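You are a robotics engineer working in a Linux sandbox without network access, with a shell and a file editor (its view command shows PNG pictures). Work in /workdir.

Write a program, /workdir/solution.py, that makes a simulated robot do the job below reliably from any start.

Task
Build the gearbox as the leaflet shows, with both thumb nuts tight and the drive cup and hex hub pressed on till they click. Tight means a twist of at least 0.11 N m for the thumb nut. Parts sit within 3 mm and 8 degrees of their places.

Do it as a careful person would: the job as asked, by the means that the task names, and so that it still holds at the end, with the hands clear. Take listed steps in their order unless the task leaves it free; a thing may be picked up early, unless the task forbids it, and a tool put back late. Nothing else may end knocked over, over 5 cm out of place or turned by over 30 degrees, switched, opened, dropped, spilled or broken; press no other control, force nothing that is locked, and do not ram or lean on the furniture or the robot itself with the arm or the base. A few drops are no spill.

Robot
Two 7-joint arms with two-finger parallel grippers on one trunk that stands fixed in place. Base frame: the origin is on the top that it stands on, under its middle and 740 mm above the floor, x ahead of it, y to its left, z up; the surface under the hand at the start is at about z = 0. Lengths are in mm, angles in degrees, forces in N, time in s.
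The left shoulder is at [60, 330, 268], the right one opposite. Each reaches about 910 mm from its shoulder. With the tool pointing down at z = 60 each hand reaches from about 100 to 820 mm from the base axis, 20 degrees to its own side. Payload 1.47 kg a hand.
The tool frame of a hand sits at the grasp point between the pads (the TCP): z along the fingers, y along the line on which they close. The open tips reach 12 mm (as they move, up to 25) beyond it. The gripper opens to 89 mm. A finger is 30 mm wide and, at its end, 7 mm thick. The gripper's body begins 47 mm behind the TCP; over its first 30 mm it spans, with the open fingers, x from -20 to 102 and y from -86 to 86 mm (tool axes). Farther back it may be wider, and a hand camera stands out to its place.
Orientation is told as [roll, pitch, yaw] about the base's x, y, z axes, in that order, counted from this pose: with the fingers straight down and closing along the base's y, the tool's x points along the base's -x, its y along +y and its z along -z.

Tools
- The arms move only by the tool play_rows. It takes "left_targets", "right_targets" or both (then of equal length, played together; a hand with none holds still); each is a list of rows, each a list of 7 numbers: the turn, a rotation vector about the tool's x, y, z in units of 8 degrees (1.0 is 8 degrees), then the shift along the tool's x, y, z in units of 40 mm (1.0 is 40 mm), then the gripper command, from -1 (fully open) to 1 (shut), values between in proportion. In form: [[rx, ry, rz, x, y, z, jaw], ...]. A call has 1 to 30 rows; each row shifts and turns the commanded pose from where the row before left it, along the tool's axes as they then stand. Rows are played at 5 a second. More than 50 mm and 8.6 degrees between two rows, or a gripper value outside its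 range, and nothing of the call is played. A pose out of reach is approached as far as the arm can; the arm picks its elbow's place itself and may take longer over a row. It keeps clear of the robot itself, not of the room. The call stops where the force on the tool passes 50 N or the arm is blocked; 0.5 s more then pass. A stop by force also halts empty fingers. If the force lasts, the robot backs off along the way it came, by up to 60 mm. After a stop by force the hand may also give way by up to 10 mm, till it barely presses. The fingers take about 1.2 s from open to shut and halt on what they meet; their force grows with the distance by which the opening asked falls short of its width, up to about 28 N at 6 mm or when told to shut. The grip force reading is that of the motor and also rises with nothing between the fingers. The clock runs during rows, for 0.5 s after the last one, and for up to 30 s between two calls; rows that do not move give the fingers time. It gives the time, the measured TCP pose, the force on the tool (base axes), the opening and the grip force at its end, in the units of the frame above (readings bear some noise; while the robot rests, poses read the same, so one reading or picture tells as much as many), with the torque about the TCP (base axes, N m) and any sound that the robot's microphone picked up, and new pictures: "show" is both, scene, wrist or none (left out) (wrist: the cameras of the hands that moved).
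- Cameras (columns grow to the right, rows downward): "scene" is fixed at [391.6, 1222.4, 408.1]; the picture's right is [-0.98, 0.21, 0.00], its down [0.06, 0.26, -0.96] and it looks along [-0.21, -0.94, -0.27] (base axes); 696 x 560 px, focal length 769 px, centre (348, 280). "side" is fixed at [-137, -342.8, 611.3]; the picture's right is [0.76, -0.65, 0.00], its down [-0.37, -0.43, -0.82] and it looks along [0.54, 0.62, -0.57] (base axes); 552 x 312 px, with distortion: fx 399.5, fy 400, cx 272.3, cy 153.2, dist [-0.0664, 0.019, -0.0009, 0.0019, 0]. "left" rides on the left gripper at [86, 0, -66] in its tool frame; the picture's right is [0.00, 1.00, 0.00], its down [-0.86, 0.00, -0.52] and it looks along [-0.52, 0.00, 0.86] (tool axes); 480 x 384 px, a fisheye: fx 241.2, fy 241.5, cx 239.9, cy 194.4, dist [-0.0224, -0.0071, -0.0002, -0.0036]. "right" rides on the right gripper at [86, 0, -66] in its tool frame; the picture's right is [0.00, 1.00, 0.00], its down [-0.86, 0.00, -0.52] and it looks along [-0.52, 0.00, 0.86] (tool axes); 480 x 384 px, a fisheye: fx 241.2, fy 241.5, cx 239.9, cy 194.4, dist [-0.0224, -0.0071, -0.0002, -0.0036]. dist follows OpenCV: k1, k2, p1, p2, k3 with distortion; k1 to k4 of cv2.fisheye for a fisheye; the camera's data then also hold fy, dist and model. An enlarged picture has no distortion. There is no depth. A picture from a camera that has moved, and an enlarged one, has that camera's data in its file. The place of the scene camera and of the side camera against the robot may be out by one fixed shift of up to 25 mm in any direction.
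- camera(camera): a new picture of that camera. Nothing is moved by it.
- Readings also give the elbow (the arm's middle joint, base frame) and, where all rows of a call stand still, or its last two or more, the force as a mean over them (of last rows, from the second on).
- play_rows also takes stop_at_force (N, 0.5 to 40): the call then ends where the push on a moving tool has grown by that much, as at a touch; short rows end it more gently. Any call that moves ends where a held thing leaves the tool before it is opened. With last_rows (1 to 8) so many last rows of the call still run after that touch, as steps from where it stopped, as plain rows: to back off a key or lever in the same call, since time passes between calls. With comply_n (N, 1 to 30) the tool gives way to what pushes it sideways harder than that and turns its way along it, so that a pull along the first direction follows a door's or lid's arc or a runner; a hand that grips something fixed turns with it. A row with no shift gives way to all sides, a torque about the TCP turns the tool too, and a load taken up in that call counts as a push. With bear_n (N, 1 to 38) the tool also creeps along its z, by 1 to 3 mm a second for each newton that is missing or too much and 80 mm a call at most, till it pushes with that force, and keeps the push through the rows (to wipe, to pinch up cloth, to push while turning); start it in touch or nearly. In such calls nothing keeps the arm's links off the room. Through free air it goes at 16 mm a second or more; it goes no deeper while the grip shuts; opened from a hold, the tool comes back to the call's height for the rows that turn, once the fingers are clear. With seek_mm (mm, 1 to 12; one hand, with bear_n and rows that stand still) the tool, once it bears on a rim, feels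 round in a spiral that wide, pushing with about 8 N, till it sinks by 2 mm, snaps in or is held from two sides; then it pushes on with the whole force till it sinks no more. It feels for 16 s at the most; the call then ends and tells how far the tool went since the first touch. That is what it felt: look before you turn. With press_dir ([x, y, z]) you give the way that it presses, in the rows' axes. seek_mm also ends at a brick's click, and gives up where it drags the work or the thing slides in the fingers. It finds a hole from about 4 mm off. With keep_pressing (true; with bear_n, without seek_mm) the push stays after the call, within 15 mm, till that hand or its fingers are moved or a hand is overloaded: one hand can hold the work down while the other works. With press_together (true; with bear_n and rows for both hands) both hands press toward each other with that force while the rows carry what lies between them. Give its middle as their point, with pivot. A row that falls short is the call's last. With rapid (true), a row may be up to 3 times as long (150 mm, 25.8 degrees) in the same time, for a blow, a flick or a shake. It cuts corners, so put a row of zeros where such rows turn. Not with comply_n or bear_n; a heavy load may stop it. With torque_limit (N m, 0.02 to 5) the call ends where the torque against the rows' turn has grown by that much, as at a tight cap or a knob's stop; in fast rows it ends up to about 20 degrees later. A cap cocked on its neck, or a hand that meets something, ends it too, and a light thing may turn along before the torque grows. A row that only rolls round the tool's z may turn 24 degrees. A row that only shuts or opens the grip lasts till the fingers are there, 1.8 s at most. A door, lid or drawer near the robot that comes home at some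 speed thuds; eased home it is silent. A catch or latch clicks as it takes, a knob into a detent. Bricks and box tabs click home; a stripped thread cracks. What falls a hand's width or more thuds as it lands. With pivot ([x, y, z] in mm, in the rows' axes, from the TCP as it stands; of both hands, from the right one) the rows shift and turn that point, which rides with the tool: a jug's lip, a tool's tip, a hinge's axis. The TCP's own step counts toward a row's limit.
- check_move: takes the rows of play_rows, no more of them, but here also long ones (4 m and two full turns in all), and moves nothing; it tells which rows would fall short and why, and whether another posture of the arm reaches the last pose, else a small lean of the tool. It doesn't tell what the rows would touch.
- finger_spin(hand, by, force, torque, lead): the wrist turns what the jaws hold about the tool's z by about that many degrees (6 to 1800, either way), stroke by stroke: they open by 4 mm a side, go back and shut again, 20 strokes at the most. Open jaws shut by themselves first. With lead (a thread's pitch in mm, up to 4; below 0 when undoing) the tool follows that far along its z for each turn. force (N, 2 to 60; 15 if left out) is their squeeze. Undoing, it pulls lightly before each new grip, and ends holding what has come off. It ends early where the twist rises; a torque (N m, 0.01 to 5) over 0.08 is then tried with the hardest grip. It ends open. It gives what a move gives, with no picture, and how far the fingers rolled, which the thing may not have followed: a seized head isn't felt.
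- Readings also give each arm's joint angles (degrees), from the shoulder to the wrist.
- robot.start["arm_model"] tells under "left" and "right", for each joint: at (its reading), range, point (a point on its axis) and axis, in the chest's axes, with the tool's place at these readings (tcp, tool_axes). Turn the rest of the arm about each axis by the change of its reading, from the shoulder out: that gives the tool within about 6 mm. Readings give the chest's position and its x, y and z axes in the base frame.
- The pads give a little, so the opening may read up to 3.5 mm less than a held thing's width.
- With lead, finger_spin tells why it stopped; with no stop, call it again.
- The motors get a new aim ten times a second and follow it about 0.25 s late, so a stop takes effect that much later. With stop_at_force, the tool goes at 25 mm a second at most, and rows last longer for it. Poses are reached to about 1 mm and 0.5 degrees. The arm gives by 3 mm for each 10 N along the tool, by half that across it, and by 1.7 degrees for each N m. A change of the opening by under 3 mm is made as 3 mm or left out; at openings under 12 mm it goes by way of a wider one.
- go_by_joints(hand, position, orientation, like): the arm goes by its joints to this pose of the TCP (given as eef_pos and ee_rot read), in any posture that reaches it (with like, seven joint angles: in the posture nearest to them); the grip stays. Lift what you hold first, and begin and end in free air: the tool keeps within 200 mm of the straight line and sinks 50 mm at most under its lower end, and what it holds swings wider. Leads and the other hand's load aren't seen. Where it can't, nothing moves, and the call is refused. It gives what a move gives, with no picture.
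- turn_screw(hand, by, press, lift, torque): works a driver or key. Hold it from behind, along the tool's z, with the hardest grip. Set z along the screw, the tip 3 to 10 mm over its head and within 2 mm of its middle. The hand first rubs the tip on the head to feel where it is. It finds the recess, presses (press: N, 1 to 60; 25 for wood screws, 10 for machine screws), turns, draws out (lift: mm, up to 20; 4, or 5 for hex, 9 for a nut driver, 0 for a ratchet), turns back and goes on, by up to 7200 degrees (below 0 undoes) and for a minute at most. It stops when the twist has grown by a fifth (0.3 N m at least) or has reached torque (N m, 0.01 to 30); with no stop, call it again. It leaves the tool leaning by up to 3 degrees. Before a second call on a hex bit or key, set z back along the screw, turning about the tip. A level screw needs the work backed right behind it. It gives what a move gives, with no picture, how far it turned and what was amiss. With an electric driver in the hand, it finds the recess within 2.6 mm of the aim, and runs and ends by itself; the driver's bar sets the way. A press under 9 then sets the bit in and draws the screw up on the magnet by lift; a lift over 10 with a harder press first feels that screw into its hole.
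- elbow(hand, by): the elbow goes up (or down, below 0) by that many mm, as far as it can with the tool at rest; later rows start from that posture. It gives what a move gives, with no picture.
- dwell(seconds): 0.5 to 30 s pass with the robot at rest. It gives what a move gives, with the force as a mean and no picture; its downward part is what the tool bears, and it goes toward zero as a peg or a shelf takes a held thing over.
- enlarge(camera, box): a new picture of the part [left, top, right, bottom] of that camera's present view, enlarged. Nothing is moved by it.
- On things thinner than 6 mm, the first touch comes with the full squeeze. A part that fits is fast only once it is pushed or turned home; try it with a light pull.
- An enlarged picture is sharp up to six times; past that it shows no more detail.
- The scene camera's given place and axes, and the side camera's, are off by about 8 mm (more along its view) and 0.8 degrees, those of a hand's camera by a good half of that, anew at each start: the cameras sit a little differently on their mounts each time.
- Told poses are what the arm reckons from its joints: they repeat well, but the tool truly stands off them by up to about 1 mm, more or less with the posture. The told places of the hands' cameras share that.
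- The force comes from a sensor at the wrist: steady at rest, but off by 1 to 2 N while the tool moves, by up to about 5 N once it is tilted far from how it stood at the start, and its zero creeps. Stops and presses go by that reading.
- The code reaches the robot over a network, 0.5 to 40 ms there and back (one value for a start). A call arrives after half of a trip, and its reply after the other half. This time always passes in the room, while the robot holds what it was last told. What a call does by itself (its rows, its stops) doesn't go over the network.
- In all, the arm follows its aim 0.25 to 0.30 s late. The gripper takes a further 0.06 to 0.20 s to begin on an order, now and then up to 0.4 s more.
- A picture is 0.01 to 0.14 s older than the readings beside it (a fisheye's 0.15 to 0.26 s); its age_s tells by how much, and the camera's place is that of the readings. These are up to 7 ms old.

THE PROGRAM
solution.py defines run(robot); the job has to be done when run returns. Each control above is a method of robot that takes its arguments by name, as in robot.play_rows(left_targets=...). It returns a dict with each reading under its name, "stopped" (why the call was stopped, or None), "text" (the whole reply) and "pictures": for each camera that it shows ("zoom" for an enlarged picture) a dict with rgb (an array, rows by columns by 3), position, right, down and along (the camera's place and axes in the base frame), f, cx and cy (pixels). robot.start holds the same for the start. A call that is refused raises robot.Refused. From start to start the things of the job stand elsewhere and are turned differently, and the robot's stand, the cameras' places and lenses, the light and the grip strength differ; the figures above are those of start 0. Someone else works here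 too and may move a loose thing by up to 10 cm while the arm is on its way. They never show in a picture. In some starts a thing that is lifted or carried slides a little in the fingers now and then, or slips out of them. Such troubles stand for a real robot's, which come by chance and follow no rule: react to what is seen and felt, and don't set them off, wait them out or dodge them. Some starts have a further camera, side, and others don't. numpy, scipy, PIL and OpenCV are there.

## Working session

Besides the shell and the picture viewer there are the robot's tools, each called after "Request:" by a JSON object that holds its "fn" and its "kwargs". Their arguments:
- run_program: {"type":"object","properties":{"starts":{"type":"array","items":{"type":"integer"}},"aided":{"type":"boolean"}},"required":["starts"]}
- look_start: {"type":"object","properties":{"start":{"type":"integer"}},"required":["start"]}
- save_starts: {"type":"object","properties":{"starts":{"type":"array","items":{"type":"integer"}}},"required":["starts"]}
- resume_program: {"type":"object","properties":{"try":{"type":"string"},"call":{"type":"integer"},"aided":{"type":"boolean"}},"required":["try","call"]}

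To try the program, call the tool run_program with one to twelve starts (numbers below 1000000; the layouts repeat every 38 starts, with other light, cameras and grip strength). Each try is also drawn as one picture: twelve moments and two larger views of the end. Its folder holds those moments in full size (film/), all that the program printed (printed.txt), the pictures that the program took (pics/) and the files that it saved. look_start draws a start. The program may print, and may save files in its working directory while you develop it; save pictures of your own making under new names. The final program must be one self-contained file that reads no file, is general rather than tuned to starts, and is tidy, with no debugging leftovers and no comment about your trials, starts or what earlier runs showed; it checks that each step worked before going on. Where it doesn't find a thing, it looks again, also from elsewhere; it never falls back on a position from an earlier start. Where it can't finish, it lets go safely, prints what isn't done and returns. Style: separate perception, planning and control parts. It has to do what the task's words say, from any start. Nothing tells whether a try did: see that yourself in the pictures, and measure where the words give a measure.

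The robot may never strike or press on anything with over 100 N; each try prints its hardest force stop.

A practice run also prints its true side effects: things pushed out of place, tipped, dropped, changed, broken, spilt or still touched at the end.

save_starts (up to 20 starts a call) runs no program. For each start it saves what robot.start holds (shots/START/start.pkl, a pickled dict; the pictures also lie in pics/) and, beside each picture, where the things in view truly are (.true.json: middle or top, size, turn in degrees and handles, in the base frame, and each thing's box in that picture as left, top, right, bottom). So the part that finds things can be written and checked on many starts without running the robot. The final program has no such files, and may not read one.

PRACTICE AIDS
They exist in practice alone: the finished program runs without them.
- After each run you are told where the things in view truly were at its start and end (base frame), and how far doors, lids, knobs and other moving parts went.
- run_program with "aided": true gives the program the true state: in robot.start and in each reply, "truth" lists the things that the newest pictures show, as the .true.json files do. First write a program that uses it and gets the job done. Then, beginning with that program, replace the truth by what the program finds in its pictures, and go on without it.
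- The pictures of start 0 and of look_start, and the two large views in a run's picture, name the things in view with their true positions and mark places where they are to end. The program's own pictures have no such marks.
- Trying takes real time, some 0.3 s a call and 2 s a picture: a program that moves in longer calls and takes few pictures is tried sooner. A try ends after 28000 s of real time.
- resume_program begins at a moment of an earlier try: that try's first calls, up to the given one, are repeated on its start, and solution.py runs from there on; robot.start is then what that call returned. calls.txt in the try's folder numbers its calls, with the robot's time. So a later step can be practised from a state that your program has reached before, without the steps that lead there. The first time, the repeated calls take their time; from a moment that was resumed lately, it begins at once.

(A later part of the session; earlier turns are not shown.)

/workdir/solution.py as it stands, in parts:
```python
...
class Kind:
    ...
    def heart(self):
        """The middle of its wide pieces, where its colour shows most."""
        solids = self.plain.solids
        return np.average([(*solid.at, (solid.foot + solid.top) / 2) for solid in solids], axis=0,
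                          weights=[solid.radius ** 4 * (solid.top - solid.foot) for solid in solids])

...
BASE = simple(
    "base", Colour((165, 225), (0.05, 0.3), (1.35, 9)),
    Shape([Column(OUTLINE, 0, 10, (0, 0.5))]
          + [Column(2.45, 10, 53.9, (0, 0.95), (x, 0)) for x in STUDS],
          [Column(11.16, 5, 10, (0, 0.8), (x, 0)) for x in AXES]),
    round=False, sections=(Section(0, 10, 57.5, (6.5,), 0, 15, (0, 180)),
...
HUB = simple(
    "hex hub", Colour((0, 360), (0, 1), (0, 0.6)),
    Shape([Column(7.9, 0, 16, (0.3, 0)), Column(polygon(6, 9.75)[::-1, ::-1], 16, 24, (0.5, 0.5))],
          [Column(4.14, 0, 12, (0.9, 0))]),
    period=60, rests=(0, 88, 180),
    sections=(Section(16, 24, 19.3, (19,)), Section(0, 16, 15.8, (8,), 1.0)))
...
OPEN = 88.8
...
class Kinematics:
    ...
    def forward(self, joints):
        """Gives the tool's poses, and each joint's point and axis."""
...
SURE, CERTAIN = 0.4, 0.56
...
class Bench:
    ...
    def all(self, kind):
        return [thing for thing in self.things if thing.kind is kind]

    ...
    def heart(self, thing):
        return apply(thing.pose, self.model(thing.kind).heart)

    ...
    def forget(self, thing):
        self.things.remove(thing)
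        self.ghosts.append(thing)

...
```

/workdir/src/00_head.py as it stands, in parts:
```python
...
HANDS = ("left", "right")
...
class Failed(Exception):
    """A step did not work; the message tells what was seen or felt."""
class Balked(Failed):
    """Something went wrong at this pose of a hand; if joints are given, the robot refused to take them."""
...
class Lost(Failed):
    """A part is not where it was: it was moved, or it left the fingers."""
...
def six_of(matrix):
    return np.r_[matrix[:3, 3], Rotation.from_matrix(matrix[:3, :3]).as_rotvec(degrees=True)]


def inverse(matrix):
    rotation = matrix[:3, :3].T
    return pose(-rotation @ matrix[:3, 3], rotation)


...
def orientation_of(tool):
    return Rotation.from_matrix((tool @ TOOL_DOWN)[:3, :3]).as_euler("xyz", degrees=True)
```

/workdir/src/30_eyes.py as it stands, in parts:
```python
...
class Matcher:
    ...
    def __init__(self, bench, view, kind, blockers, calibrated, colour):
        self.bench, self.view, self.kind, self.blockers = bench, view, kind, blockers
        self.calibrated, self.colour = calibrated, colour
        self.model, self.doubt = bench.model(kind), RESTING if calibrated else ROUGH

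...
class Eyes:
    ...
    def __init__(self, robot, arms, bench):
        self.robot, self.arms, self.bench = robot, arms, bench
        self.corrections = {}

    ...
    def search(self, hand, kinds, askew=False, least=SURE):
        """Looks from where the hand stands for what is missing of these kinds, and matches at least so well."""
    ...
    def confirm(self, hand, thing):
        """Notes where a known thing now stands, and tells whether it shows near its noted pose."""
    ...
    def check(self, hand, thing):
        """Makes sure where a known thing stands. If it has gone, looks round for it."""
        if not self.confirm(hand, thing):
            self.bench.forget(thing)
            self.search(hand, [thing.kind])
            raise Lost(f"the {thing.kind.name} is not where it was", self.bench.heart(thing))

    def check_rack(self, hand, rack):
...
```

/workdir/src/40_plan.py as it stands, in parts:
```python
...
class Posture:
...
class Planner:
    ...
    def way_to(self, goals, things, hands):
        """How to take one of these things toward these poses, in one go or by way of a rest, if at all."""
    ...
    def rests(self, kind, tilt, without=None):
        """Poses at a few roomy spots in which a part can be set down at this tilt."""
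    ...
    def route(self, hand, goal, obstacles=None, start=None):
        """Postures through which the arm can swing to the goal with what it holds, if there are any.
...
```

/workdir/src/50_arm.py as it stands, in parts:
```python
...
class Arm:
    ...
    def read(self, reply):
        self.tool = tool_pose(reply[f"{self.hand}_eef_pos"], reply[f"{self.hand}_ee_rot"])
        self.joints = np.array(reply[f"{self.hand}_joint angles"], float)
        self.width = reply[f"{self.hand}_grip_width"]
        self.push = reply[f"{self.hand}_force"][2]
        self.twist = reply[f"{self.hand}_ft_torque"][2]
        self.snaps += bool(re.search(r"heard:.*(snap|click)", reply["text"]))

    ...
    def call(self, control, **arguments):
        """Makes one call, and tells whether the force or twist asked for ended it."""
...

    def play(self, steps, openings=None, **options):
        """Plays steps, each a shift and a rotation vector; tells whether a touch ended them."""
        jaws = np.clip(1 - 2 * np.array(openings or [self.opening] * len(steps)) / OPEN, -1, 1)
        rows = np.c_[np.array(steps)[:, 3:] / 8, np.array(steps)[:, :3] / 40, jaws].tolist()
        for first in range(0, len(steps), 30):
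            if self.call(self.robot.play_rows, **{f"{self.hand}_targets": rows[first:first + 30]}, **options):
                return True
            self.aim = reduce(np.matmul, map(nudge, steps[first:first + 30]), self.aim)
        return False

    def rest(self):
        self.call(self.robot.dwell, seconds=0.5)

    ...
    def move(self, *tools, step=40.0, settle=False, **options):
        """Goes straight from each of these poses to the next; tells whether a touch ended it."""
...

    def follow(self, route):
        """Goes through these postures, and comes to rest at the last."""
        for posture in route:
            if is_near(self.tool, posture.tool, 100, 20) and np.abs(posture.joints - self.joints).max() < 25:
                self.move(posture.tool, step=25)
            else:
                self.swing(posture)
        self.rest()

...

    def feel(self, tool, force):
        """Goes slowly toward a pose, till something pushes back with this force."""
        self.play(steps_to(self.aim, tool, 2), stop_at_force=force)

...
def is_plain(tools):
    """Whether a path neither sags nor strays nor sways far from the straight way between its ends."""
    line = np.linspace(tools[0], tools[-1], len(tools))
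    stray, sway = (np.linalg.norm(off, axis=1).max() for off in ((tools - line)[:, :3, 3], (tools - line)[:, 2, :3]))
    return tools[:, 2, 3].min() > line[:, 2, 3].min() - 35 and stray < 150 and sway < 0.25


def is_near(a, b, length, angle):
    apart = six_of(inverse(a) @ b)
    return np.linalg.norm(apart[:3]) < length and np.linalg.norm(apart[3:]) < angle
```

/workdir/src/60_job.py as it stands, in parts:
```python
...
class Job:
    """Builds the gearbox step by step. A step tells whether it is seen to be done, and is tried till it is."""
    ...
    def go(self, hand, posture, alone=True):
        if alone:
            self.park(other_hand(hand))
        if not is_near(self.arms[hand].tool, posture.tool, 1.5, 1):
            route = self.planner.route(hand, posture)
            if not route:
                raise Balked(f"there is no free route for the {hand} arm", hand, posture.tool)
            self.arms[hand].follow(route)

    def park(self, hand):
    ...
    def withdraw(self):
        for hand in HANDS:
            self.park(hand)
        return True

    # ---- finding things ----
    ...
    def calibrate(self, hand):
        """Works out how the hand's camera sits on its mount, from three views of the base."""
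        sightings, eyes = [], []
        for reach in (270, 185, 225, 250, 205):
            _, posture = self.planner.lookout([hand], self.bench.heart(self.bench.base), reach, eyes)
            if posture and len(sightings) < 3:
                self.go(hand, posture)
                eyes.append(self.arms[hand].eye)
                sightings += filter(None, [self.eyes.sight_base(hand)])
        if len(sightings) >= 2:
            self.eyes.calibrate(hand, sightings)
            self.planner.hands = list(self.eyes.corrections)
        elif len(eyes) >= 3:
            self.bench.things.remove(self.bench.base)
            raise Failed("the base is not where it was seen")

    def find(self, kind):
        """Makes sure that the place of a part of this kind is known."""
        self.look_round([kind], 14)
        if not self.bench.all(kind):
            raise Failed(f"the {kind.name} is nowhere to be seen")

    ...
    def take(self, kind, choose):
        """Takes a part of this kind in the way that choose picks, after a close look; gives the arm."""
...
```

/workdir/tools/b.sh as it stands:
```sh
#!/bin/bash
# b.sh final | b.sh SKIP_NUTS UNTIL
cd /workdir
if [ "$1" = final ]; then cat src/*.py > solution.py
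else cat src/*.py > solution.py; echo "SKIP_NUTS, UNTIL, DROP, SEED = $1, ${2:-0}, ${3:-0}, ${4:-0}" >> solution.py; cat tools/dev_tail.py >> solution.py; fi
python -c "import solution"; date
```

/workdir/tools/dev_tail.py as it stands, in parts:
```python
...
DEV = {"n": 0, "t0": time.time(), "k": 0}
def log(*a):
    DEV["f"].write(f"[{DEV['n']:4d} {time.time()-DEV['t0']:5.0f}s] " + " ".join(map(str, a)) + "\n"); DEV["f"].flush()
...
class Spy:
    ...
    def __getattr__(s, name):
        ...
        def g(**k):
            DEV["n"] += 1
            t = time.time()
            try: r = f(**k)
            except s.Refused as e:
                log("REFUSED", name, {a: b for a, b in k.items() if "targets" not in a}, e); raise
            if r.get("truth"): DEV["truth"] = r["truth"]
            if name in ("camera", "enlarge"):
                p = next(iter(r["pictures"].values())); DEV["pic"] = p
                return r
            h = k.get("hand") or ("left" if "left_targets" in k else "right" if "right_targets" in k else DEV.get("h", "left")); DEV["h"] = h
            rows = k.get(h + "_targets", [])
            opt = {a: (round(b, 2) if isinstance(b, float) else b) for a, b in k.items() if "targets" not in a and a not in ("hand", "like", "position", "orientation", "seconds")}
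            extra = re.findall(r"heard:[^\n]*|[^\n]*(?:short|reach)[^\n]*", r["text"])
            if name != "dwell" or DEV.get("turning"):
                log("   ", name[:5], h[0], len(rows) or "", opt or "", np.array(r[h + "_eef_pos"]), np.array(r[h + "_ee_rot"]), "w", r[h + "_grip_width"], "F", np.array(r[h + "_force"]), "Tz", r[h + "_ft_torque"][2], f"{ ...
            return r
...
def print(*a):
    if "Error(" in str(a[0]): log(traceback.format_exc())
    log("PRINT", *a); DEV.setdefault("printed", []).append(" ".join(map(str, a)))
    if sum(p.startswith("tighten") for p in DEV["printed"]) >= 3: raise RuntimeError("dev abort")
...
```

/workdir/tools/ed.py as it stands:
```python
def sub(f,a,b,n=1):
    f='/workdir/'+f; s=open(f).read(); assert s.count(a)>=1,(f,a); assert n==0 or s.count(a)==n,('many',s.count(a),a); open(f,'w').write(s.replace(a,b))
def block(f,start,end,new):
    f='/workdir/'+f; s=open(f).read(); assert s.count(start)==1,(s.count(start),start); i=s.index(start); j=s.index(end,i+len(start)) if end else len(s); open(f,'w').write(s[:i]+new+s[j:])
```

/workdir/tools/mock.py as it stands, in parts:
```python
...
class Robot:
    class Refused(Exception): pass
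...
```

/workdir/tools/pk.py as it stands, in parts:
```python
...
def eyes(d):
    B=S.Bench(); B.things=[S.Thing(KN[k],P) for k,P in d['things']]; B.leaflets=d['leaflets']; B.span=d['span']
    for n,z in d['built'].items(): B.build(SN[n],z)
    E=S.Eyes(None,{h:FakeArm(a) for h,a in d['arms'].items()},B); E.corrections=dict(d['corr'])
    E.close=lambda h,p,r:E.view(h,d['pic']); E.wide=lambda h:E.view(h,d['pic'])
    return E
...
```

```bash
cd /workdir && mkdir -p old/ctx14 && cp src/*.py old/ctx14/ && sed -n 95,129p src/00_head.py && python - <<'E'
import sys; sys.path.insert(0,'tools')
from ed import *
sub('src/30_eyes.py','''        """Makes sure where a known thing stands. If it has gone, looks round for it."""
        if not self.confirm(hand, thing):
            self.bench.forget(thing)
            self.search(hand, [thing.kind])
            raise Lost(f"the {thing.kind.name} is not where it was", self.bench.heart(thing))
''','''        """Makes sure where a known thing stands."""
        if not self.confirm(hand, thing):
            self.miss(hand, thing)

    def miss(self, hand, thing):
        """Forgets a thing that does not show where it was noted, and looks round for it."""
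        self.bench.forget(thing)
        self.search(hand, [thing.kind])
        raise Lost(f"the {thing.kind.name} is not where it was", self.bench.heart(thing))
''')
sub('src/60_job.py','''            self.bench.things.remove(self.bench.base)
            raise Failed("the base is not where it was seen")
''','''            self.eyes.miss(hand, self.bench.base)
''')
sub('src/60_job.py','''        for hand in HANDS:
            self.eyes.search(hand, [BASE])
        self.find(BASE)
''','''        for least, hand in itertools.product((CERTAIN, SURE), HANDS):
            if not self.bench.base:
                self.eyes.search(hand, [BASE], least=least)
        self.find(BASE)
''')
sub('src/60_job.py','''            self.arms[hand].follow(route)
''','''            self.arms[hand].follow(route, insist=bool(self.planner.barred[hand]))
''')
sub('src/50_arm.py','''    def play(self, steps, openings=None, **options):
        """Plays steps, each a shift and a rotation vector; tells whether a touch ended them."""
        jaws = np.clip(1 - 2 * np.array(openings or [self.opening] * len(steps)) / OPEN, -1, 1)
        rows = np.c_[np.array(steps)[:, 3:] / 8, np.array(steps)[:, :3] / 40, jaws].tolist()
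        for first''','''    def rows(self, steps, openings=None):
        jaws = np.clip(1 - 2 * np.array(openings or [self.opening] * len(steps)) / OPEN, -1, 1)
        return np.c_[np.array(steps)[:, 3:] / 8, np.array(steps)[:, :3] / 40, jaws].tolist()

    def play(self, steps, openings=None, **options):
        """Plays steps, each a shift and a rotation vector; tells whether a touch ended them."""
        rows = self.rows(steps, openings)
        for first''')
block('src/50_arm.py','    def follow(self, route):','    def feel(self, tool, force):','''    def follow(self, route, insist):
        """Goes through these postures, and comes to rest at the last."""
        for posture in route:
            if is_near(self.tool, posture.tool, 100, 20) and np.abs(posture.joints - self.joints).max() < 25:
                self.move(posture.tool, step=25)
            else:
                self.swing(posture, insist)
        self.rest()

    def swing(self, posture, insist):
        """Goes by the joints, in legs so plain that the robot has no cause to take another way.

        With insist, a leg that the robot refuses is traced in rows, if these are in reach.
        """
        for legs in range(int(np.abs(posture.joints - self.joints)[:4].max() / 80) + 1, 9):
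            joints = np.linspace(self.joints, posture.joints, 8 * legs + 1)
            tools = self.kinematics.forward(joints)[0]
            if all(is_plain(tools[first:first + 9]) for first in range(0, 8 * legs, 8)):
                break
        tools[-1] = posture.tool
        for like, leg in zip(joints[8::8], np.split(tools[1:], legs)):
            try:
                self.call(self.robot.go_by_joints, hand=self.hand, position=leg[-1, :3, 3].tolist(),
                          orientation=orientation_of(leg[-1]).tolist(), like=like.tolist())
                self.aim = leg[-1]
            except Balked as balk:
                if not (insist and balk.joints and self.reaches(leg)):
                    raise
                if self.move(*leg, step=10, stop_at_force=10):
                    raise Balked(f"the {self.hand} hand met something", self.hand, posture.tool) from None

    def reaches(self, tools):
        """Whether the robot holds that rows can take the hand through these poses."""
        steps = [six_of(inverse(start) @ goal) for start, goal in itertools.pairwise((self.aim, *tools))]
        return "fall short" not in self.robot.check_move(**{f"{self.hand}_targets": self.rows(steps)})["text"]

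''')
E
cat > tools/exp_swing.py <<'E'

def run(robot):
    import builtins
    DEV["rng"] = np.random.default_rng(0); DEV["f"] = open("log.txt", "w")
    J = DEV["job"] = Job.__new__(Job); J.__init__(Spy(robot))
    try:
        J.attempt(*J.steps[0])
        J.planner.hands = ["right"]
        arm = J.take(HUB, lambda things, hands: J.planner.way_to(J.planner.rests(HUB, 0), things, ["right"]))
        DEV["turning"] = 1
        def P(q):
            q = np.array(q, float); return Posture(arm.kinematics.forward(q)[0][0], q)
        A = P([37.2,-4.7,9.8,109.7,-113.3,-16.6,125])
        goals = [[32.4,-3.9,7.35,110.8,-93.1,-4.6,107], [46.3,3.1,4.9,121.4,-95.8,9.2,123.7], [45,-5,0,115,-78,35,122], [30,-15,0,120,0,70,0], [30,-10,0,110,40,-30,-40]]
        for g in goals:
            for attempt in range(4):
                try:
                    arm.follow(J.planner.route("right", A), True); break
                except Failed as e: log("PRINT to A", e)
            log("AT A", arm.joints)
            try:
                arm.follow([P(g)], True); log("GOAL", np.array(g), "GOT", arm.joints)
            except Failed as e: log("PRINT", e, arm.joints)
        # rows only
        real = arm.robot.go_by_joints
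        for g in goals[1:]:
            for attempt in range(4):
                try:
                    arm.follow(J.planner.route("right", A), True); break
                except Failed as e: log("PRINT to A", e)
            log("AT A", arm.joints)
            def refuse(**k): raise robot.Refused("test")
            arm.robot.go_by_joints = refuse
            try:
                arm.follow([P(g)], True); log("ROWS GOAL", np.array(g), "GOT", arm.joints)
            except Failed as e: log("PRINT", e, arm.joints)
            del arm.robot.go_by_joints
        J.attempt("withdraw", J.withdraw)
    except Exception:
        log(traceback.format_exc()); builtins.print(traceback.format_exc()[-300:])
E
python - <<'E'
s=open('/workdir/tools/dev_tail.py').read()
s=s.replace('''            if name in ("camera", "enlarge"):''','''            if name == "check_move":
                log("check_move", r["text"][:200]); return r
            if name in ("camera", "enlarge"):''')
open('/workdir/tools/dev_tail.py','w').write(s)
E
bash tools/b.sh 1 2 0 0; cat tools/exp_swing.py >> solution.py; python -c "import solution"; sed -n 322,368p src/40_plan.py
```

```text
def angle_between(a, b):
    return float(np.degrees(np.arccos(np.clip(unit(a) @ unit(b), -1, 1))))


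def tilt_of(matrix):
    return angle_between(matrix[:3, 2], UP)


def turn_onto(a, b):
    """The smallest rotation matrix that takes direction a to direction b."""
    axis = np.cross(a, b)
    if np.linalg.norm(axis) < 1e-9:
        axis = np.cross(a, (0.6, 0.8, 0.0))
    return Rotation.from_rotvec(unit(axis) * angle_between(a, b), degrees=True).as_matrix()


TOOL_DOWN = pose(rotation=np.diag([-1.0, 1.0, -1.0]))


def leaning(yaw, tilt=0.0):
    """The tool turned to this yaw and leaning; with a positive tilt its camera goes lower."""
    return turn("yz", (-tilt, yaw)) @ TOOL_DOWN


def tool_pose(position, orientation):
    """The tool's pose from a position and the roll, pitch and yaw that the robot tells."""
    return pose(position) @ turn("xyz", orientation) @ TOOL_DOWN


def orientation_of(tool):
    return Rotation.from_matrix((tool @ TOOL_DOWN)[:3, :3]).as_euler("xyz", degrees=True)


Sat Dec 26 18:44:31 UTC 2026
        heart = self.bench.heart(thing)
        if min(arm.kinematics.guard.gap(heart[None], np.inf)[0] for arm in self.arms.values()) > 70:
            return [LIFT]
        return [LIFT, max([0.0] + [RACK_DEPTHS[rack.kind] for rack in self.bench.near(thing, RACK_DEPTHS)])]

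    def leaves(self, hand, hold, goals, *without):
        return self.stops(hand, goals @ hold.tool, hold.width, max(hold.width + 7, 16), self.obstacles(hand, *without))

    def nearest(self, stops):
        """The best of these stops, counting the way there."""
        return min(stops, default=None,
                   key=lambda stop: stop.cost + effort(self.arms[stop.hand].joints, stop.above.joints))

    def transfer(self, thing, goals, hands):
        """The best way to take a thing such that the same hand can leave it at one of these poses."""
        options, enough = [], np.inf
        for least, hold in ranked_holds(self.bench.model(thing.kind), turns_of(thing.kind, thing.pose), goals):
            if least > enough:
                break
            for hand in hands:
                takes = self.takes(hand, thing, hold)
                leaves = self.leaves(hand, hold, goals, thing) if takes else []
                for take in takes if leaves else ():
                    onward = min(leave.cost + effort(take.above.joints, leave.above.joints) for leave in leaves)
                    cost = hold.cost + take.cost + effort(self.arms[hand].joints, take.above.joints) + onward
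                    options.append(Transfer(thing, hold, take, cost))
                    enough = min(enough, max(least + 0.3, cost - 3.0))
        return cheapest(options)

    def way_to(self, goals, things, hands):
        """How to take one of these things toward these poses, in one go or by way of a rest, if at all."""
        base = self.bench.base.pose[:3, 3]
        things = sorted(things, key=lambda thing: distance(thing.pose[:3, 3], base))
        transfers = itertools.chain(
            (self.transfer(thing, goals, hands) for thing in things),
            (self.transfer(thing, rests, hands) for thing in things
             for rests in self.stages(self.bench.model(thing.kind), goals, thing)))
        return next(filter(None, transfers), None)

    def shove(self, thing):
        """A stop beside a thing, and the push from there that slides it into the open, if there is one."""
        kind, around = self.bench.model(thing.kind), self.fixtures() + self.bench.loose(thing)
        body = Balls(apply(thing.pose, kind.flesh[::len(kind.flesh) // 300 + 1]), 0.0, 1.0)
        slides = []
        for way, length in itertools.product(np.c_[polygon(18, 1.0), np.zeros(18)], (30, 55, 85)):
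            rooms = leeway(body.at(slid(way, length)), around, 40)[1:].min(axis=0)
            if rooms.min() > min(rooms[0], 2) - 2 and rooms[-1] > rooms[0] + 4:
```

Request:
{"fn": "run_program", "kwargs": {"starts": [223,224]}}

```text
start 223: the program ran to its end; ended at 102 s after 73 calls; force stops 0; side effects: none; picture: runs/049_start223/film.png
truly, at the start (base frame, mm): gearbox base middle [345.0, 292.0, 27.0], turned -107.0 degrees; skate bearing middle [240.0, 496.0, 17.0], turned -95.0 degrees; skate bearing middle [237.0, 454.0, 17.0], turned -95.0 degrees; skate bearing middle [233.0, 412.0, 17.0], turned -95.0 degrees; skate bearing middle [282.0, 492.0, 17.0], turned -95.0 degrees; skate bearing middle [278.0, 450.0, 17.0], turned -95.0 degrees; skate bearing middle [275.0, 409.0, 17.0], turned -95.0 degrees; input gear middle [448.0, -69.0, 28.0], turned -136.0 degrees; cluster gear middle [148.0, 175.0, 21.0], turned 139.0 degrees; output gear middle [169.0, 266.0, 28.0], turned -139.0 degrees; gearbox cover middle [494.0, 457.0, 16.0], turned 50.0 degrees; thumb nut middle [262.0, 247.0, 7.0], turned 142.0 degrees; thumb nut middle [86.0, 107.0, 7.0], turned 163.0 degrees; drive cup middle [342.0, -4.0, 8.0], turned 44.0 degrees; hex hub middle [314.0, 118.0, 8.0], turned -15.0 degrees; leaflet middle [618.0, 147.0, 133.0], turned -92.0 degrees
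truly, at the end (base frame, mm): gearbox base middle [345.0, 292.0, 27.0], turned -107.0 degrees; skate bearing middle [240.0, 496.0, 17.0], turned -95.0 degrees; skate bearing middle [237.0, 454.0, 17.0], turned -95.0 degrees; skate bearing middle [233.0, 412.0, 17.0], turned -95.0 degrees; skate bearing middle [282.0, 492.0, 17.0], turned -95.0 degrees; skate bearing middle [278.0, 450.0, 17.0], turned -95.0 degrees; skate bearing middle [275.0, 409.0, 17.0], turned -95.0 degrees; input gear middle [448.0, -69.0, 28.0], turned -136.0 degrees; cluster gear middle [148.0, 175.0, 21.0], turned 139.0 degrees; output gear middle [169.0, 266.0, 28.0], turned -139.0 degrees; gearbox cover middle [494.0, 457.0, 16.0], turned 50.0 degrees; thumb nut middle [262.0, 247.0, 7.0], turned 142.0 degrees; thumb nut middle [86.0, 107.0, 7.0], turned 163.0 degrees; drive cup middle [342.0, -4.0, 8.0], turned 44.0 degrees; hex hub middle [314.0, 118.0, 8.0], turned -15.0 degrees; gear rack middle [245.0, 45.0, 6.0], turned -90.0 degrees
ings, hands: J.planner.way_to(J.planner.rests(HUB, 0), things, ["right"]))
  File "solution.py", line 2917, in g
    r = f(self, *a, **k)
  File "solution.py", line 2536, in take
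    raise Lost(f"the {kind.name} was hemmed in", self.bench.heart(things[0]))
<run_path>.Lost: the hex hub was hemmed in

start 224: the program ran to its end; ended at 348 s after 151 calls; force stops 0; side effects: none; picture: runs/049_start224/film.png
truly, at the start (base frame, mm): gearbox base middle [429.0, -236.0, 27.0], turned -22.0 degrees; skate bearing middle [246.0, -111.0, 17.0], turned -83.0 degrees; skate bearing middle [251.0, -152.0, 17.0], turned -83.0 degrees; skate bearing middle [256.0, -194.0, 17.0], turned -83.0 degrees; skate bearing middle [288.0, -106.0, 17.0], turned -83.0 degrees; skate bearing middle [293.0, -147.0, 17.0], turned -83.0 degrees; skate bearing middle [298.0, -189.0, 17.0], turned -83.0 degrees; input gear middle [382.0, -545.0, 28.0], turned -58.0 degrees; cluster gear middle [321.0, -330.0, 21.0], turned -96.0 degrees; output gear middle [390.0, -372.0, 28.0], turned -125.0 degrees; gearbox cover middle [421.0, -88.0, 16.0], turned -86.0 degrees; thumb nut middle [321.0, -269.0, 7.0], turned 33.0 degrees; thumb nut middle [226.0, -252.0, 7.0], turned 67.0 degrees; drive cup middle [210.0, -583.0, 8.0], turned -79.0 degrees; hex hub middle [377.0, -474.0, 8.0], turned -83.0 degrees; leaflet middle [626.0, -302.0, 133.0], turned -90.0 degrees
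truly, at the end (base frame, mm): gearbox base middle [429.0, -236.0, 27.0], turned -22.0 degrees; skate bearing middle [246.0, -111.0, 17.0], turned -83.0 degrees; skate bearing middle [251.0, -152.0, 17.0], turned -83.0 degrees; skate bearing middle [256.0, -194.0, 17.0], turned -83.0 degrees; skate bearing middle [288.0, -106.0, 17.0], turned -83.0 degrees; skate bearing middle [293.0, -147.0, 17.0], turned -83.0 degrees; skate bearing middle [298.0, -189.0, 17.0], turned -83.0 degrees; input gear middle [382.0, -545.0, 28.0], turned -58.0 degrees; cluster gear middle [321.0, -330.0, 21.0], turned -96.0 degrees; output gear middle [390.0, -372.0, 28.0], turned -125.0 degrees; gearbox cover middle [421.0, -88.0, 16.0], turned -86.0 degrees; thumb nut middle [321.0, -269.0, 7.0], turned 33.0 degrees; thumb nut middle [226.0, -252.0, 7.0], turned 67.0 degrees; drive cup middle [210.0, -583.0, 8.0], turned -79.0 degrees; hex hub middle [337.0, -38.0, 8.0], turned 60.0 degrees; long spring middle [350.0, 495.0, 23.0], turned -90.0 degrees
```

```bash
cd /workdir && sed -n 1,14p runs/049_start224/log.txt | cut -c1-160; echo ...; sed -n '/close_on/,$p' runs/049_start224/log.txt | sed -E 's/([0-9]\.[0-9])[0-9]+/\1/g; s/\{.hand.*like/like/; s/ w [0-9.]+ F \[[^]]*\] Tz [-0-9.]+//; s/\| \[[^]]*\] [0-9.]+//' | grep -v dwell | cut -c1-220
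```

```text
[   2     2s] STEP find the kit
[   3     3s]     play_ l 5  [385.7 -67.  369.8] [0. 0. 0.] w 88.8 F [0.4 0.3 0.1] Tz -0.01 1s  
[   4     5s]     go_by l   [399.6 290.2 369.9] [   0.1    0.1 -180. ] w 88.8 F [0.3 0.1 0.1] Tz 0.0 3s  
[   6     8s]     play_ r 8  [ 426.2 -451.7  369.7] [ 0.  -0.1  0. ] w 88.8 F [ 0.1  0.  -0.2] Tz 0.01 2s  
[   7    12s]     go_by r   [ 399.8 -289.7  370. ] [   0.1    0.1 -179.9] w 88.8 F [ 0.1 -0.2  0.1] Tz 0.01 4s  
[   9    14s] leaflets [array([524.1, 433.6])]
[  10    15s] leaflets [array([524.1, 433.6]), array([ 523.8, -302.3])]
[  12    18s] identify base l [269.1 564.2] 0.24 - cpu 2
[  13    22s] identify base l [ 388.3 -217.5] 0.43 [ 398.6 -229.    -0.2] t1.1 h-23.7 cpu 2
[  15    26s] identify base r [ 419.6 -234.6] 0.71 [ 422.1 -233.9   -2.8] t0.3 h-21.6 cpu 2
[  16    29s]     go_by l   [224.7 616.3 349.9] [   0.1   -0.1 -119.9] w 88.8 F [0.4 0.1 0.5] Tz -0.02 3s  
[  18    31s]     go_by r   [ 462.5 -199.3  167.1] [   0.2   -0.1 -139.8] w 88.8 F [ 0.  -0.2  0.2] Tz 0.0 1s  
[  20    33s] measure base r 0.67 [ 421.3 -236.4   -5.7] t0.4 h-21.7 moved [-0.8 -2.5 -2.9]
[  21    36s]     go_by r   [ 424.3 -243.3   94.1] [ 0.1  0.1 99.9] w 88.8 F [-0.1  0.3  0.1] Tz 0.02 2s  
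...
[  57   111s] close_on the hex hub right [ 359.1 -476.4   29.7] lean 1 cost 1.0
[  58   115s]     play_ r 17 {'stop_at_force': 5} [ 359.6 -476.4   29.8] [-0.1  0.9  6.6] 4s  
[  59   117s]     play_ r 1  [ 359.4 -476.3   29.5] [-0.1  0.9  6.6] 2s  
[  60   118s]     play_ r 6  [ 359.4 -476.5  104.5] [-0.1  0.9  6.6] 2s  
[  61   121s]     go_by r   [ 606.  -207.6  318.2] [-50.1  15.   99.3] 2s    J [  4  -9   6 132 -57  12 136]
[  62   122s] REFUSED go_by_joints like': [37.2, -4.7, 9.8, 109.7, -113.3, -16.6, 125.0]} it found no way there; nothing moved
[  63   122s] check_move every row is in reach
[  64   132s]     play_ r 30 {'stop_at_force': 10} [520.9  43.  411. ] [-58.7  41.8 145.4] 10s    J [  8  -8  20 120 -86  -5 130]
[  65   140s]     play_ r 24 {'stop_at_force': 10} [353.  179.5 437.9] [ -36.    63.6 -156.1] 9s    J [  42   -5    5  110 -113  -16  125]
[  66   142s] AT A [  42.4   -4.7    4.8  109.9 -113.4  -16.1  125.2]
[  67   144s]     go_by r   [467.3 135.3 464.4] [ -39.4   67.8 -177.3] 2s    J [ 37  -4   4 111 -93  -4 107]
[  68   145s] GOAL [ 32.4  -3.9   7.3 110.8 -93.1  -4.6 107. ] GOT [ 36.6  -3.9   3.5 110.6 -94.4  -4.2 108. ]
[  69   147s]     go_by r   [352.6 179.8 437.8] [ -35.6   63.6 -155.6] 2s    J [  33   -5   14  110 -112  -17  124]
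[  70   148s] AT A [  32.4   -4.8   14.2  109.9 -112.2  -17.   124.3]
[  71   148s] REFUSED go_by_joints like': [46.3, 3.1, 4.9, 121.4, -95.8, 9.2, 123.7]} it found no way there; nothing moved
[  72   149s] check_move every row is in reach
[  73   156s]     play_ r 22 {'stop_at_force': 10} [410.3 162.8 280.7] [ -30.    50.9 -175.9] 8s    J [ 34   3  17 121 -96  10 123]
[  74   158s] GOAL [ 46.3   3.1   4.9 121.4 -95.8   9.2 123.7] GOT [ 34.2   3.3  17.2 121.3 -96.2   9.5 123.4]
[  75   158s] REFUSED go_by_joints like': [37.2, -4.7, 9.8, 109.7, -113.3, -16.6, 125.0]} it found no way there; nothing moved
[  76   158s] check_move every row is in reach
[  77   166s]     play_ r 22 {'stop_at_force': 10} [352.7 179.5 437.8] [ -35.1   63.7 -155. ] 7s    J [  30   -5   16  110 -111  -17  123]
[  78   167s] AT A [  29.9   -4.9   16.4  110.  -111.2  -17.4  123.1]
[  79   168s] REFUSED go_by_joints like': [45.0, -5.0, 0.0, 115.0, -78.0, 35.0, 122.0]} it found no way there; nothing moved
[  80   168s] check_move every row is in reach
[  81   176s]     play_ r 30 {'stop_at_force': 10} [533.7  54.5 427.4] [-51.2  53.7 134.2] 8s    J [ 31  -5  14 115 -79  30 122]
[  82   178s]     play_ r 2 {'stop_at_force': 10} [539.5  39.6 421.3] [-49.5  52.9 131.7] 2s    J [ 30  -5  14 115 -77  34 122]
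[  83   179s] GOAL [ 45  -5   0 115 -78  35 122] GOT [ 30.5  -5.2  13.7 115.1 -76.8  33.8 121.7]
[  84   179s] REFUSED go_by_joints like': [37.2, -4.7, 9.8, 109.7, -113.3, -16.6, 125.0]} it found no way there; nothing moved
[  85   180s] check_move every row is in reach
[  86   188s]     play_ r 30 {'stop_at_force': 10} [362.3 178.2 442. ] [ -37.5   64.  -159.8] 9s    J [  30   -5   16  110 -110  -15  123]
[  87   190s]     play_ r 1 {'stop_at_force': 10} [352.3 179.5 437.9] [ -35.    63.6 -155. ] 1s    J [  29   -5   17  110 -112  -17  124]
[  88   191s] AT A [  29.1   -4.9   17.4  109.7 -112.5  -17.3  124.5]
[  89   191s] REFUSED go_by_joints like': [29.5, -9.9, 8.7, 114.8, -56.2, 26.3, 62.2]} it found no way there; nothing moved
[  90   191s] check_move every row is in reach
[  91   202s]     play_ r 30 {'stop_at_force': 10} [538.7  27.5 472.1] [   7.4   64.6 -156.4] 11s    J [ 19 -10  19 115 -56  22  64]
[  92   204s]     play_ r 2 {'stop_at_force': 10} [544.   12.6 464.6] [   9.3   62.3 -156.6] 2s    J [ 19 -11  18 115 -53  25  60]
[  93   205s]     go_by r   [ 425.9 -117.9  311.9] [  -0.2    4.9 -150.1] 2s    J [ 30 -15   0 120   0  70   0]
[  94   206s] GOAL [ 30 -15   0 120   0  70   0] GOT [ 30.  -15.    0.  119.9   0.1  70.1   0.1]
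[  95   208s]     go_by r   [545.3  12.2 463.8] [   8.1   61.9 -158. ] 2s    J [ 30 -10   8 115 -56  26  62]
[  96   209s] REFUSED go_by_joints like': [37.2, -4.7, 9.8, 109.7, -113.3, -16.6, 125.0]} it found no way there; nothing moved
[  97   209s] check_move every row is in reach
[  98   219s]     play_ r 30 {'stop_at_force': 10} [367.5 177.3 448.2] [ -35.9   65.9 -158.7] 10s    J [ 28  -6  17 113 -99 -14 111]
[  99   221s]     play_ r 2 {'stop_at_force': 10} [352.8 179.8 438.5] [ -35.8   63.5 -155.9] 2s    J [  23   -5   23  110 -110  -18  123]
[ 100   222s] AT A [  23.3   -5.1   22.7  110.1 -110.1  -17.7  122.8]
[ 101   223s] REFUSED go_by_joints like': [30.0, -10.0, 0.0, 110.0, 40.0, -30.0, -40.0]} it found no way there; nothing moved
[ 102   223s] check_move every row is in reach
[ 103   236s]     play_ r 30 {'stop_at_force': 10} [467.4 101.6 666. ] [-147.1   80.3   82.6] 13s    J [ 11  -8  24 109 -35 -25  43]
[ 104   249s]     play_ r 30 {'stop_at_force': 10} [ 588.8 -135.3  701.7] [-176.1   75.9   18.6] 13s    J [-25 -16  39 114   2 -26   9]
[ 105   251s]     play_ r 3 {'stop_at_force': 10} [ 597.4 -160.   695.2] [-178.8   76.8   12.1] 2s    J [-30 -17  42 115   6 -25   6]
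[ 106   252s] GOAL [ 30 -10   0 110  40 -30 -40] GOT [-30.2 -17.3  42.  114.8   5.6 -24.9   6.5]
[ 107   253s] REFUSED go_by_joints like': [37.2, -4.7, 9.8, 109.7, -113.3, -16.6, 125.0]} it found no way there; nothing moved
[ 108   253s] check_move every row is in reach
[ 109   268s]     play_ r 30 {'stop_at_force': 10} [490.1  75.8 609.3] [-86.8  81.2 137.7] 14s    J [ 30 -11   6 117 -32 -18  40]
[ 110   282s]     play_ r 27 {'stop_at_force': 10} [352.8 179.1 438.1] [ -35.6   63.6 -155.4] 14s    J [ 88 -11 -34 128 -46  -9  53]
[ 111   283s] AT A [ 87.2 -11.2 -33.8 127.6 -46.7  -8.7  53.3]
[ 112   283s] check_move every row is in reach
[ 113   292s]     play_ r 24 {'stop_at_force': 10} [410.6 161.2 280.2] [ -30.1   50.8 -176.1] 9s    J [ 69   3 -19 121 -95   8 124]
[ 114   294s] ROWS GOAL [ 46.3   3.1   4.9 121.4 -95.8   9.2 123.7] GOT [ 69.2   3.1 -18.7 121.4 -95.4   7.7 123.9]
[ 115   295s] REFUSED go_by_joints like': [37.2, -4.7, 9.8, 109.7, -113.3, -16.6, 125.0]} it found no way there; nothing moved
[ 116   295s] check_move every row is in reach
[ 117   302s]     play_ r 22 {'stop_at_force': 10} [352.7 179.2 438.2] [ -35.1   63.5 -155. ] 7s    J [ 95 -12 -42 125 -60  -7  64]
[ 118   303s] AT A [ 94.8 -11.8 -42.  125.1 -59.6  -7.   64.5]
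[ 119   303s] check_move every row is in reach
[ 120   312s]     play_ r 28 {'stop_at_force': 10} [539.9  39.9 421.3] [-48.8  53.2 132.2] 9s    J [ 72  -5 -26 115 -80  38 122]
[ 121   313s] ROWS GOAL [ 45  -5   0 115 -78  35 122] GOT [ 72.3  -5.4 -25.8 114.6 -79.7  37.5 121.8]
[ 122   314s] REFUSED go_by_joints like': [37.2, -4.7, 9.8, 109.7, -113.3, -16.6, 125.0]} it found no way there; nothing moved
[ 123   314s] check_move every row is in reach
[ 124   323s]     play_ r 30 {'stop_at_force': 10} [367.3 178.7 447.8] [ -40.    64.4 -163. ] 10s    J [ 80  -8 -31 118 -85  -9  94]
[ 125   325s]     play_ r 2 {'stop_at_force': 10} [352.7 179.2 438.5] [ -35.4   63.7 -155.3] 1s    J [ 95 -12 -42 124 -65  -7  69]
[ 126   326s] AT A [ 94.7 -11.4 -42.4 124.1 -64.6  -7.2  69.5]
[ 127   326s] check_move every row is in reach
[ 128   335s]     play_ r 29 {'stop_at_force': 10} [503.9   5.9 385.6] [   3.5   43.4 -151.4] 9s    J [ 95 -19 -49 120 -47  38  44]
[ 129   335s] check_move every row is in reach
[ 130   343s]     play_ r 24 {'stop_at_force': 10} [ 426.6 -119.   312.6] [   0.     4.8 -149.8] 7s    J [ 98 -30 -55 118 -26  76  22]
[ 131   344s] ROWS GOAL [ 30 -15   0 120   0  70   0] GOT [ 98.  -29.8 -54.6 118.4 -26.   76.3  21.6]
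[ 132   346s]     go_by r   [513.   20.3 530.8] [  -9.2   69.6 -170.8] 2s    J [ 71 -18 -25 114 -71  30  74]
[ 133   346s] REFUSED go_by_joints like': [37.2, -4.7, 9.8, 109.7, -113.3, -16.6, 125.0]} it found no way there; nothing moved
[ 134   347s] check_move every row is in reach
[ 135   357s]     play_ r 30 {'stop_at_force': 10} [364.1 178.  454.2] [ -35.8   66.4 -158.3] 10s    J [ 76  -9 -26 119 -78  -9  85]
[ 136   359s]     play_ r 2 {'stop_at_force': 10} [352.5 179.2 438.8] [ -36.    63.6 -155.9] 2s    J [ 94 -11 -42 124 -64  -8  69]
[ 137   360s] AT A [ 94.2 -11.3 -42.  124.2 -64.1  -7.6  69.3]
[ 138   360s] check_move every row is in reach
[ 139   371s]     play_ r 30 {'stop_at_force': 10} [509.8  55.1 628.7] [-115.3   83.2  108.1] 11s    J [ 33 -10   0 115 -31 -21  36]
[ 140   380s]     play_ r 26 {'stop_at_force': 10} [ 596.8 -160.3  694.1] [-176.8   76.8   14. ] 9s    J [-15 -14  34 114  21 -26 -12]
[ 141   382s] ROWS GOAL [ 30 -10   0 110  40 -30 -40] GOT [-14.6 -13.9  33.6 113.9  20.9 -25.9 -12.4]
[ 141   382s] STEP withdraw
[ 142   384s]     go_by r   [567.  -21.4 371.2] [-40.   38.1 157.8] 2s    J [ 14  -7  18 127   9   7  32]
[ 143   385s]     go_by r   [353.4 -47.4 104.5] [  0.    2.  149.9] 2s    J [ 33  -1  12 140  -3  40  77]
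[ 145   390s]     play_ r 15 {'stop_at_force': 4} [352.9 -47.8  37.3] [ -0.1   2.  150. ] 3s    J [ 33   9  11 143  -8  28  81]
[ 146   391s]     play_ r 5 {'stop_at_force': 3} [353.1 -46.4  29.9] [ -0.2   2.  150. ] 2s stopped in row 5 (right hand): FORCE; the    J [ 34  11  10 143  -9  26  82]
[ 147   392s]     play_ r 1  [353.1 -46.5  29.8] [ -0.2   2.  150. ] 1s    J [ 34  11  10 143  -9  26  82]
[ 148   394s]     play_ r 6  [352.9 -46.9 104.8] [ -0.2   2.  150. ] 2s    J [ 33  -1  12 141  -3  40  77]
[ 149   395s]     go_by r   [ 448.6 -390.1  230.3] [  1.6   2.  134.3] 1s    J [-13 -15   5 132  -1  62  38]
[ 150   397s]     go_by r   [ 224.6 -615.7  350.4] [ -0.1  -0.1 120.2] 2s    J [-61 -29   1 124   1  85  -1]
[ 151   398s] DONE withdraw
```

```bash
cd /workdir; for d in runs/048_start*; do echo "== $d $(tail -1 $d/log.txt | cut -c1-20)"; case $d in *223|*224) continue;; esac; grep PRINT $d/log.txt | grep -v "is built" | cut -c1-150; done; ls -d runs/*start* | sed 's/.*start//' | sort -n | uniq | tr '\n' ' '
```

```text
== runs/048_start201 [ 558  2104s] PRINT 
[ 182   442s] PRINT fit the cover: the fingers met something on the way to the cover
[ 196   466s] PRINT fit the cover: the cover is not where it was
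[ 441  1771s] PRINT fit the drive cup: the drive cup left the fingers
[ 454  1814s] PRINT fit the drive cup: the drive cup left the fingers
[ 530  2027s] PRINT the hex hub did not go in
== runs/048_start205 [ 516  2014s] PRINT 
[ 188   442s] PRINT fit the cover: the fingers met something on the way to the cover
[ 201   463s] PRINT fit the cover: the cover is not where it was
[ 376  1589s] PRINT fit the IN bearing in the cover: the bearing left the fingers
== runs/048_start209 [ 476  1865s] PRINT 
[ 176   409s] PRINT fit the output gear: the output gear left the fingers
== runs/048_start215 [ 533  1918s] PRINT 
== runs/048_start218 [ 521  2072s] PRINT 
[ 168   419s] PRINT fit the output gear: the output gear left the fingers
[ 483  1983s] PRINT fit the hex hub: a move of the right arm was refused: it found no way there; nothing moved
== runs/048_start219 [ 536  1949s] PRINT 
[ 314  1057s] PRINT fit the OUT thumb nut: the fingers shut to 0.0 mm on the thumb nut
[ 327  1072s] PRINT fit the OUT thumb nut: the thumb nut is not where it was
== runs/048_start220 [ 489  1963s] PRINT 
[ 175   413s] PRINT fit the cover: stopped in row 1 (right hand): the held thing left the tool; the commanded pose is now the measured one
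[ 183   427s] PRINT fit the cover: the cover is not where it was
[ 190   447s] PRINT fit the cover: a move of the right arm was refused: it found no way there; nothing moved
== runs/048_start221 [ 554  2036s] PRINT 
[  80   218s] PRINT the IN bearing in the base did not go in
[ 103   280s] PRINT the IN bearing in the base did not go in
[ 132   338s] PRINT the IN bearing in the base did not go in
[ 241   576s] PRINT fit the output gear: the output gear left the fingers
== runs/048_start223 [ 491  1894s] PRINT 
== runs/048_start224 [ 410   844s] PRINT 
== runs/048_start225 [ 446  1802s] PRINT 
== runs/048_start226 [ 450  1947s] PRINT 
0 1 2 3 5 6 8 9 12 16 22 25 26 31 32 36 37 38 39 41 42 45 47 49 51 56 57 59 64 65 70 73 79 80 117 118 126 127 135 140 141 146 156 164 179 184 192 195 197 200 201 204 205 206 207 208 209 210 214 215 218 219 220 221 222 223 224 225 226 227 245 250 251 265 
```

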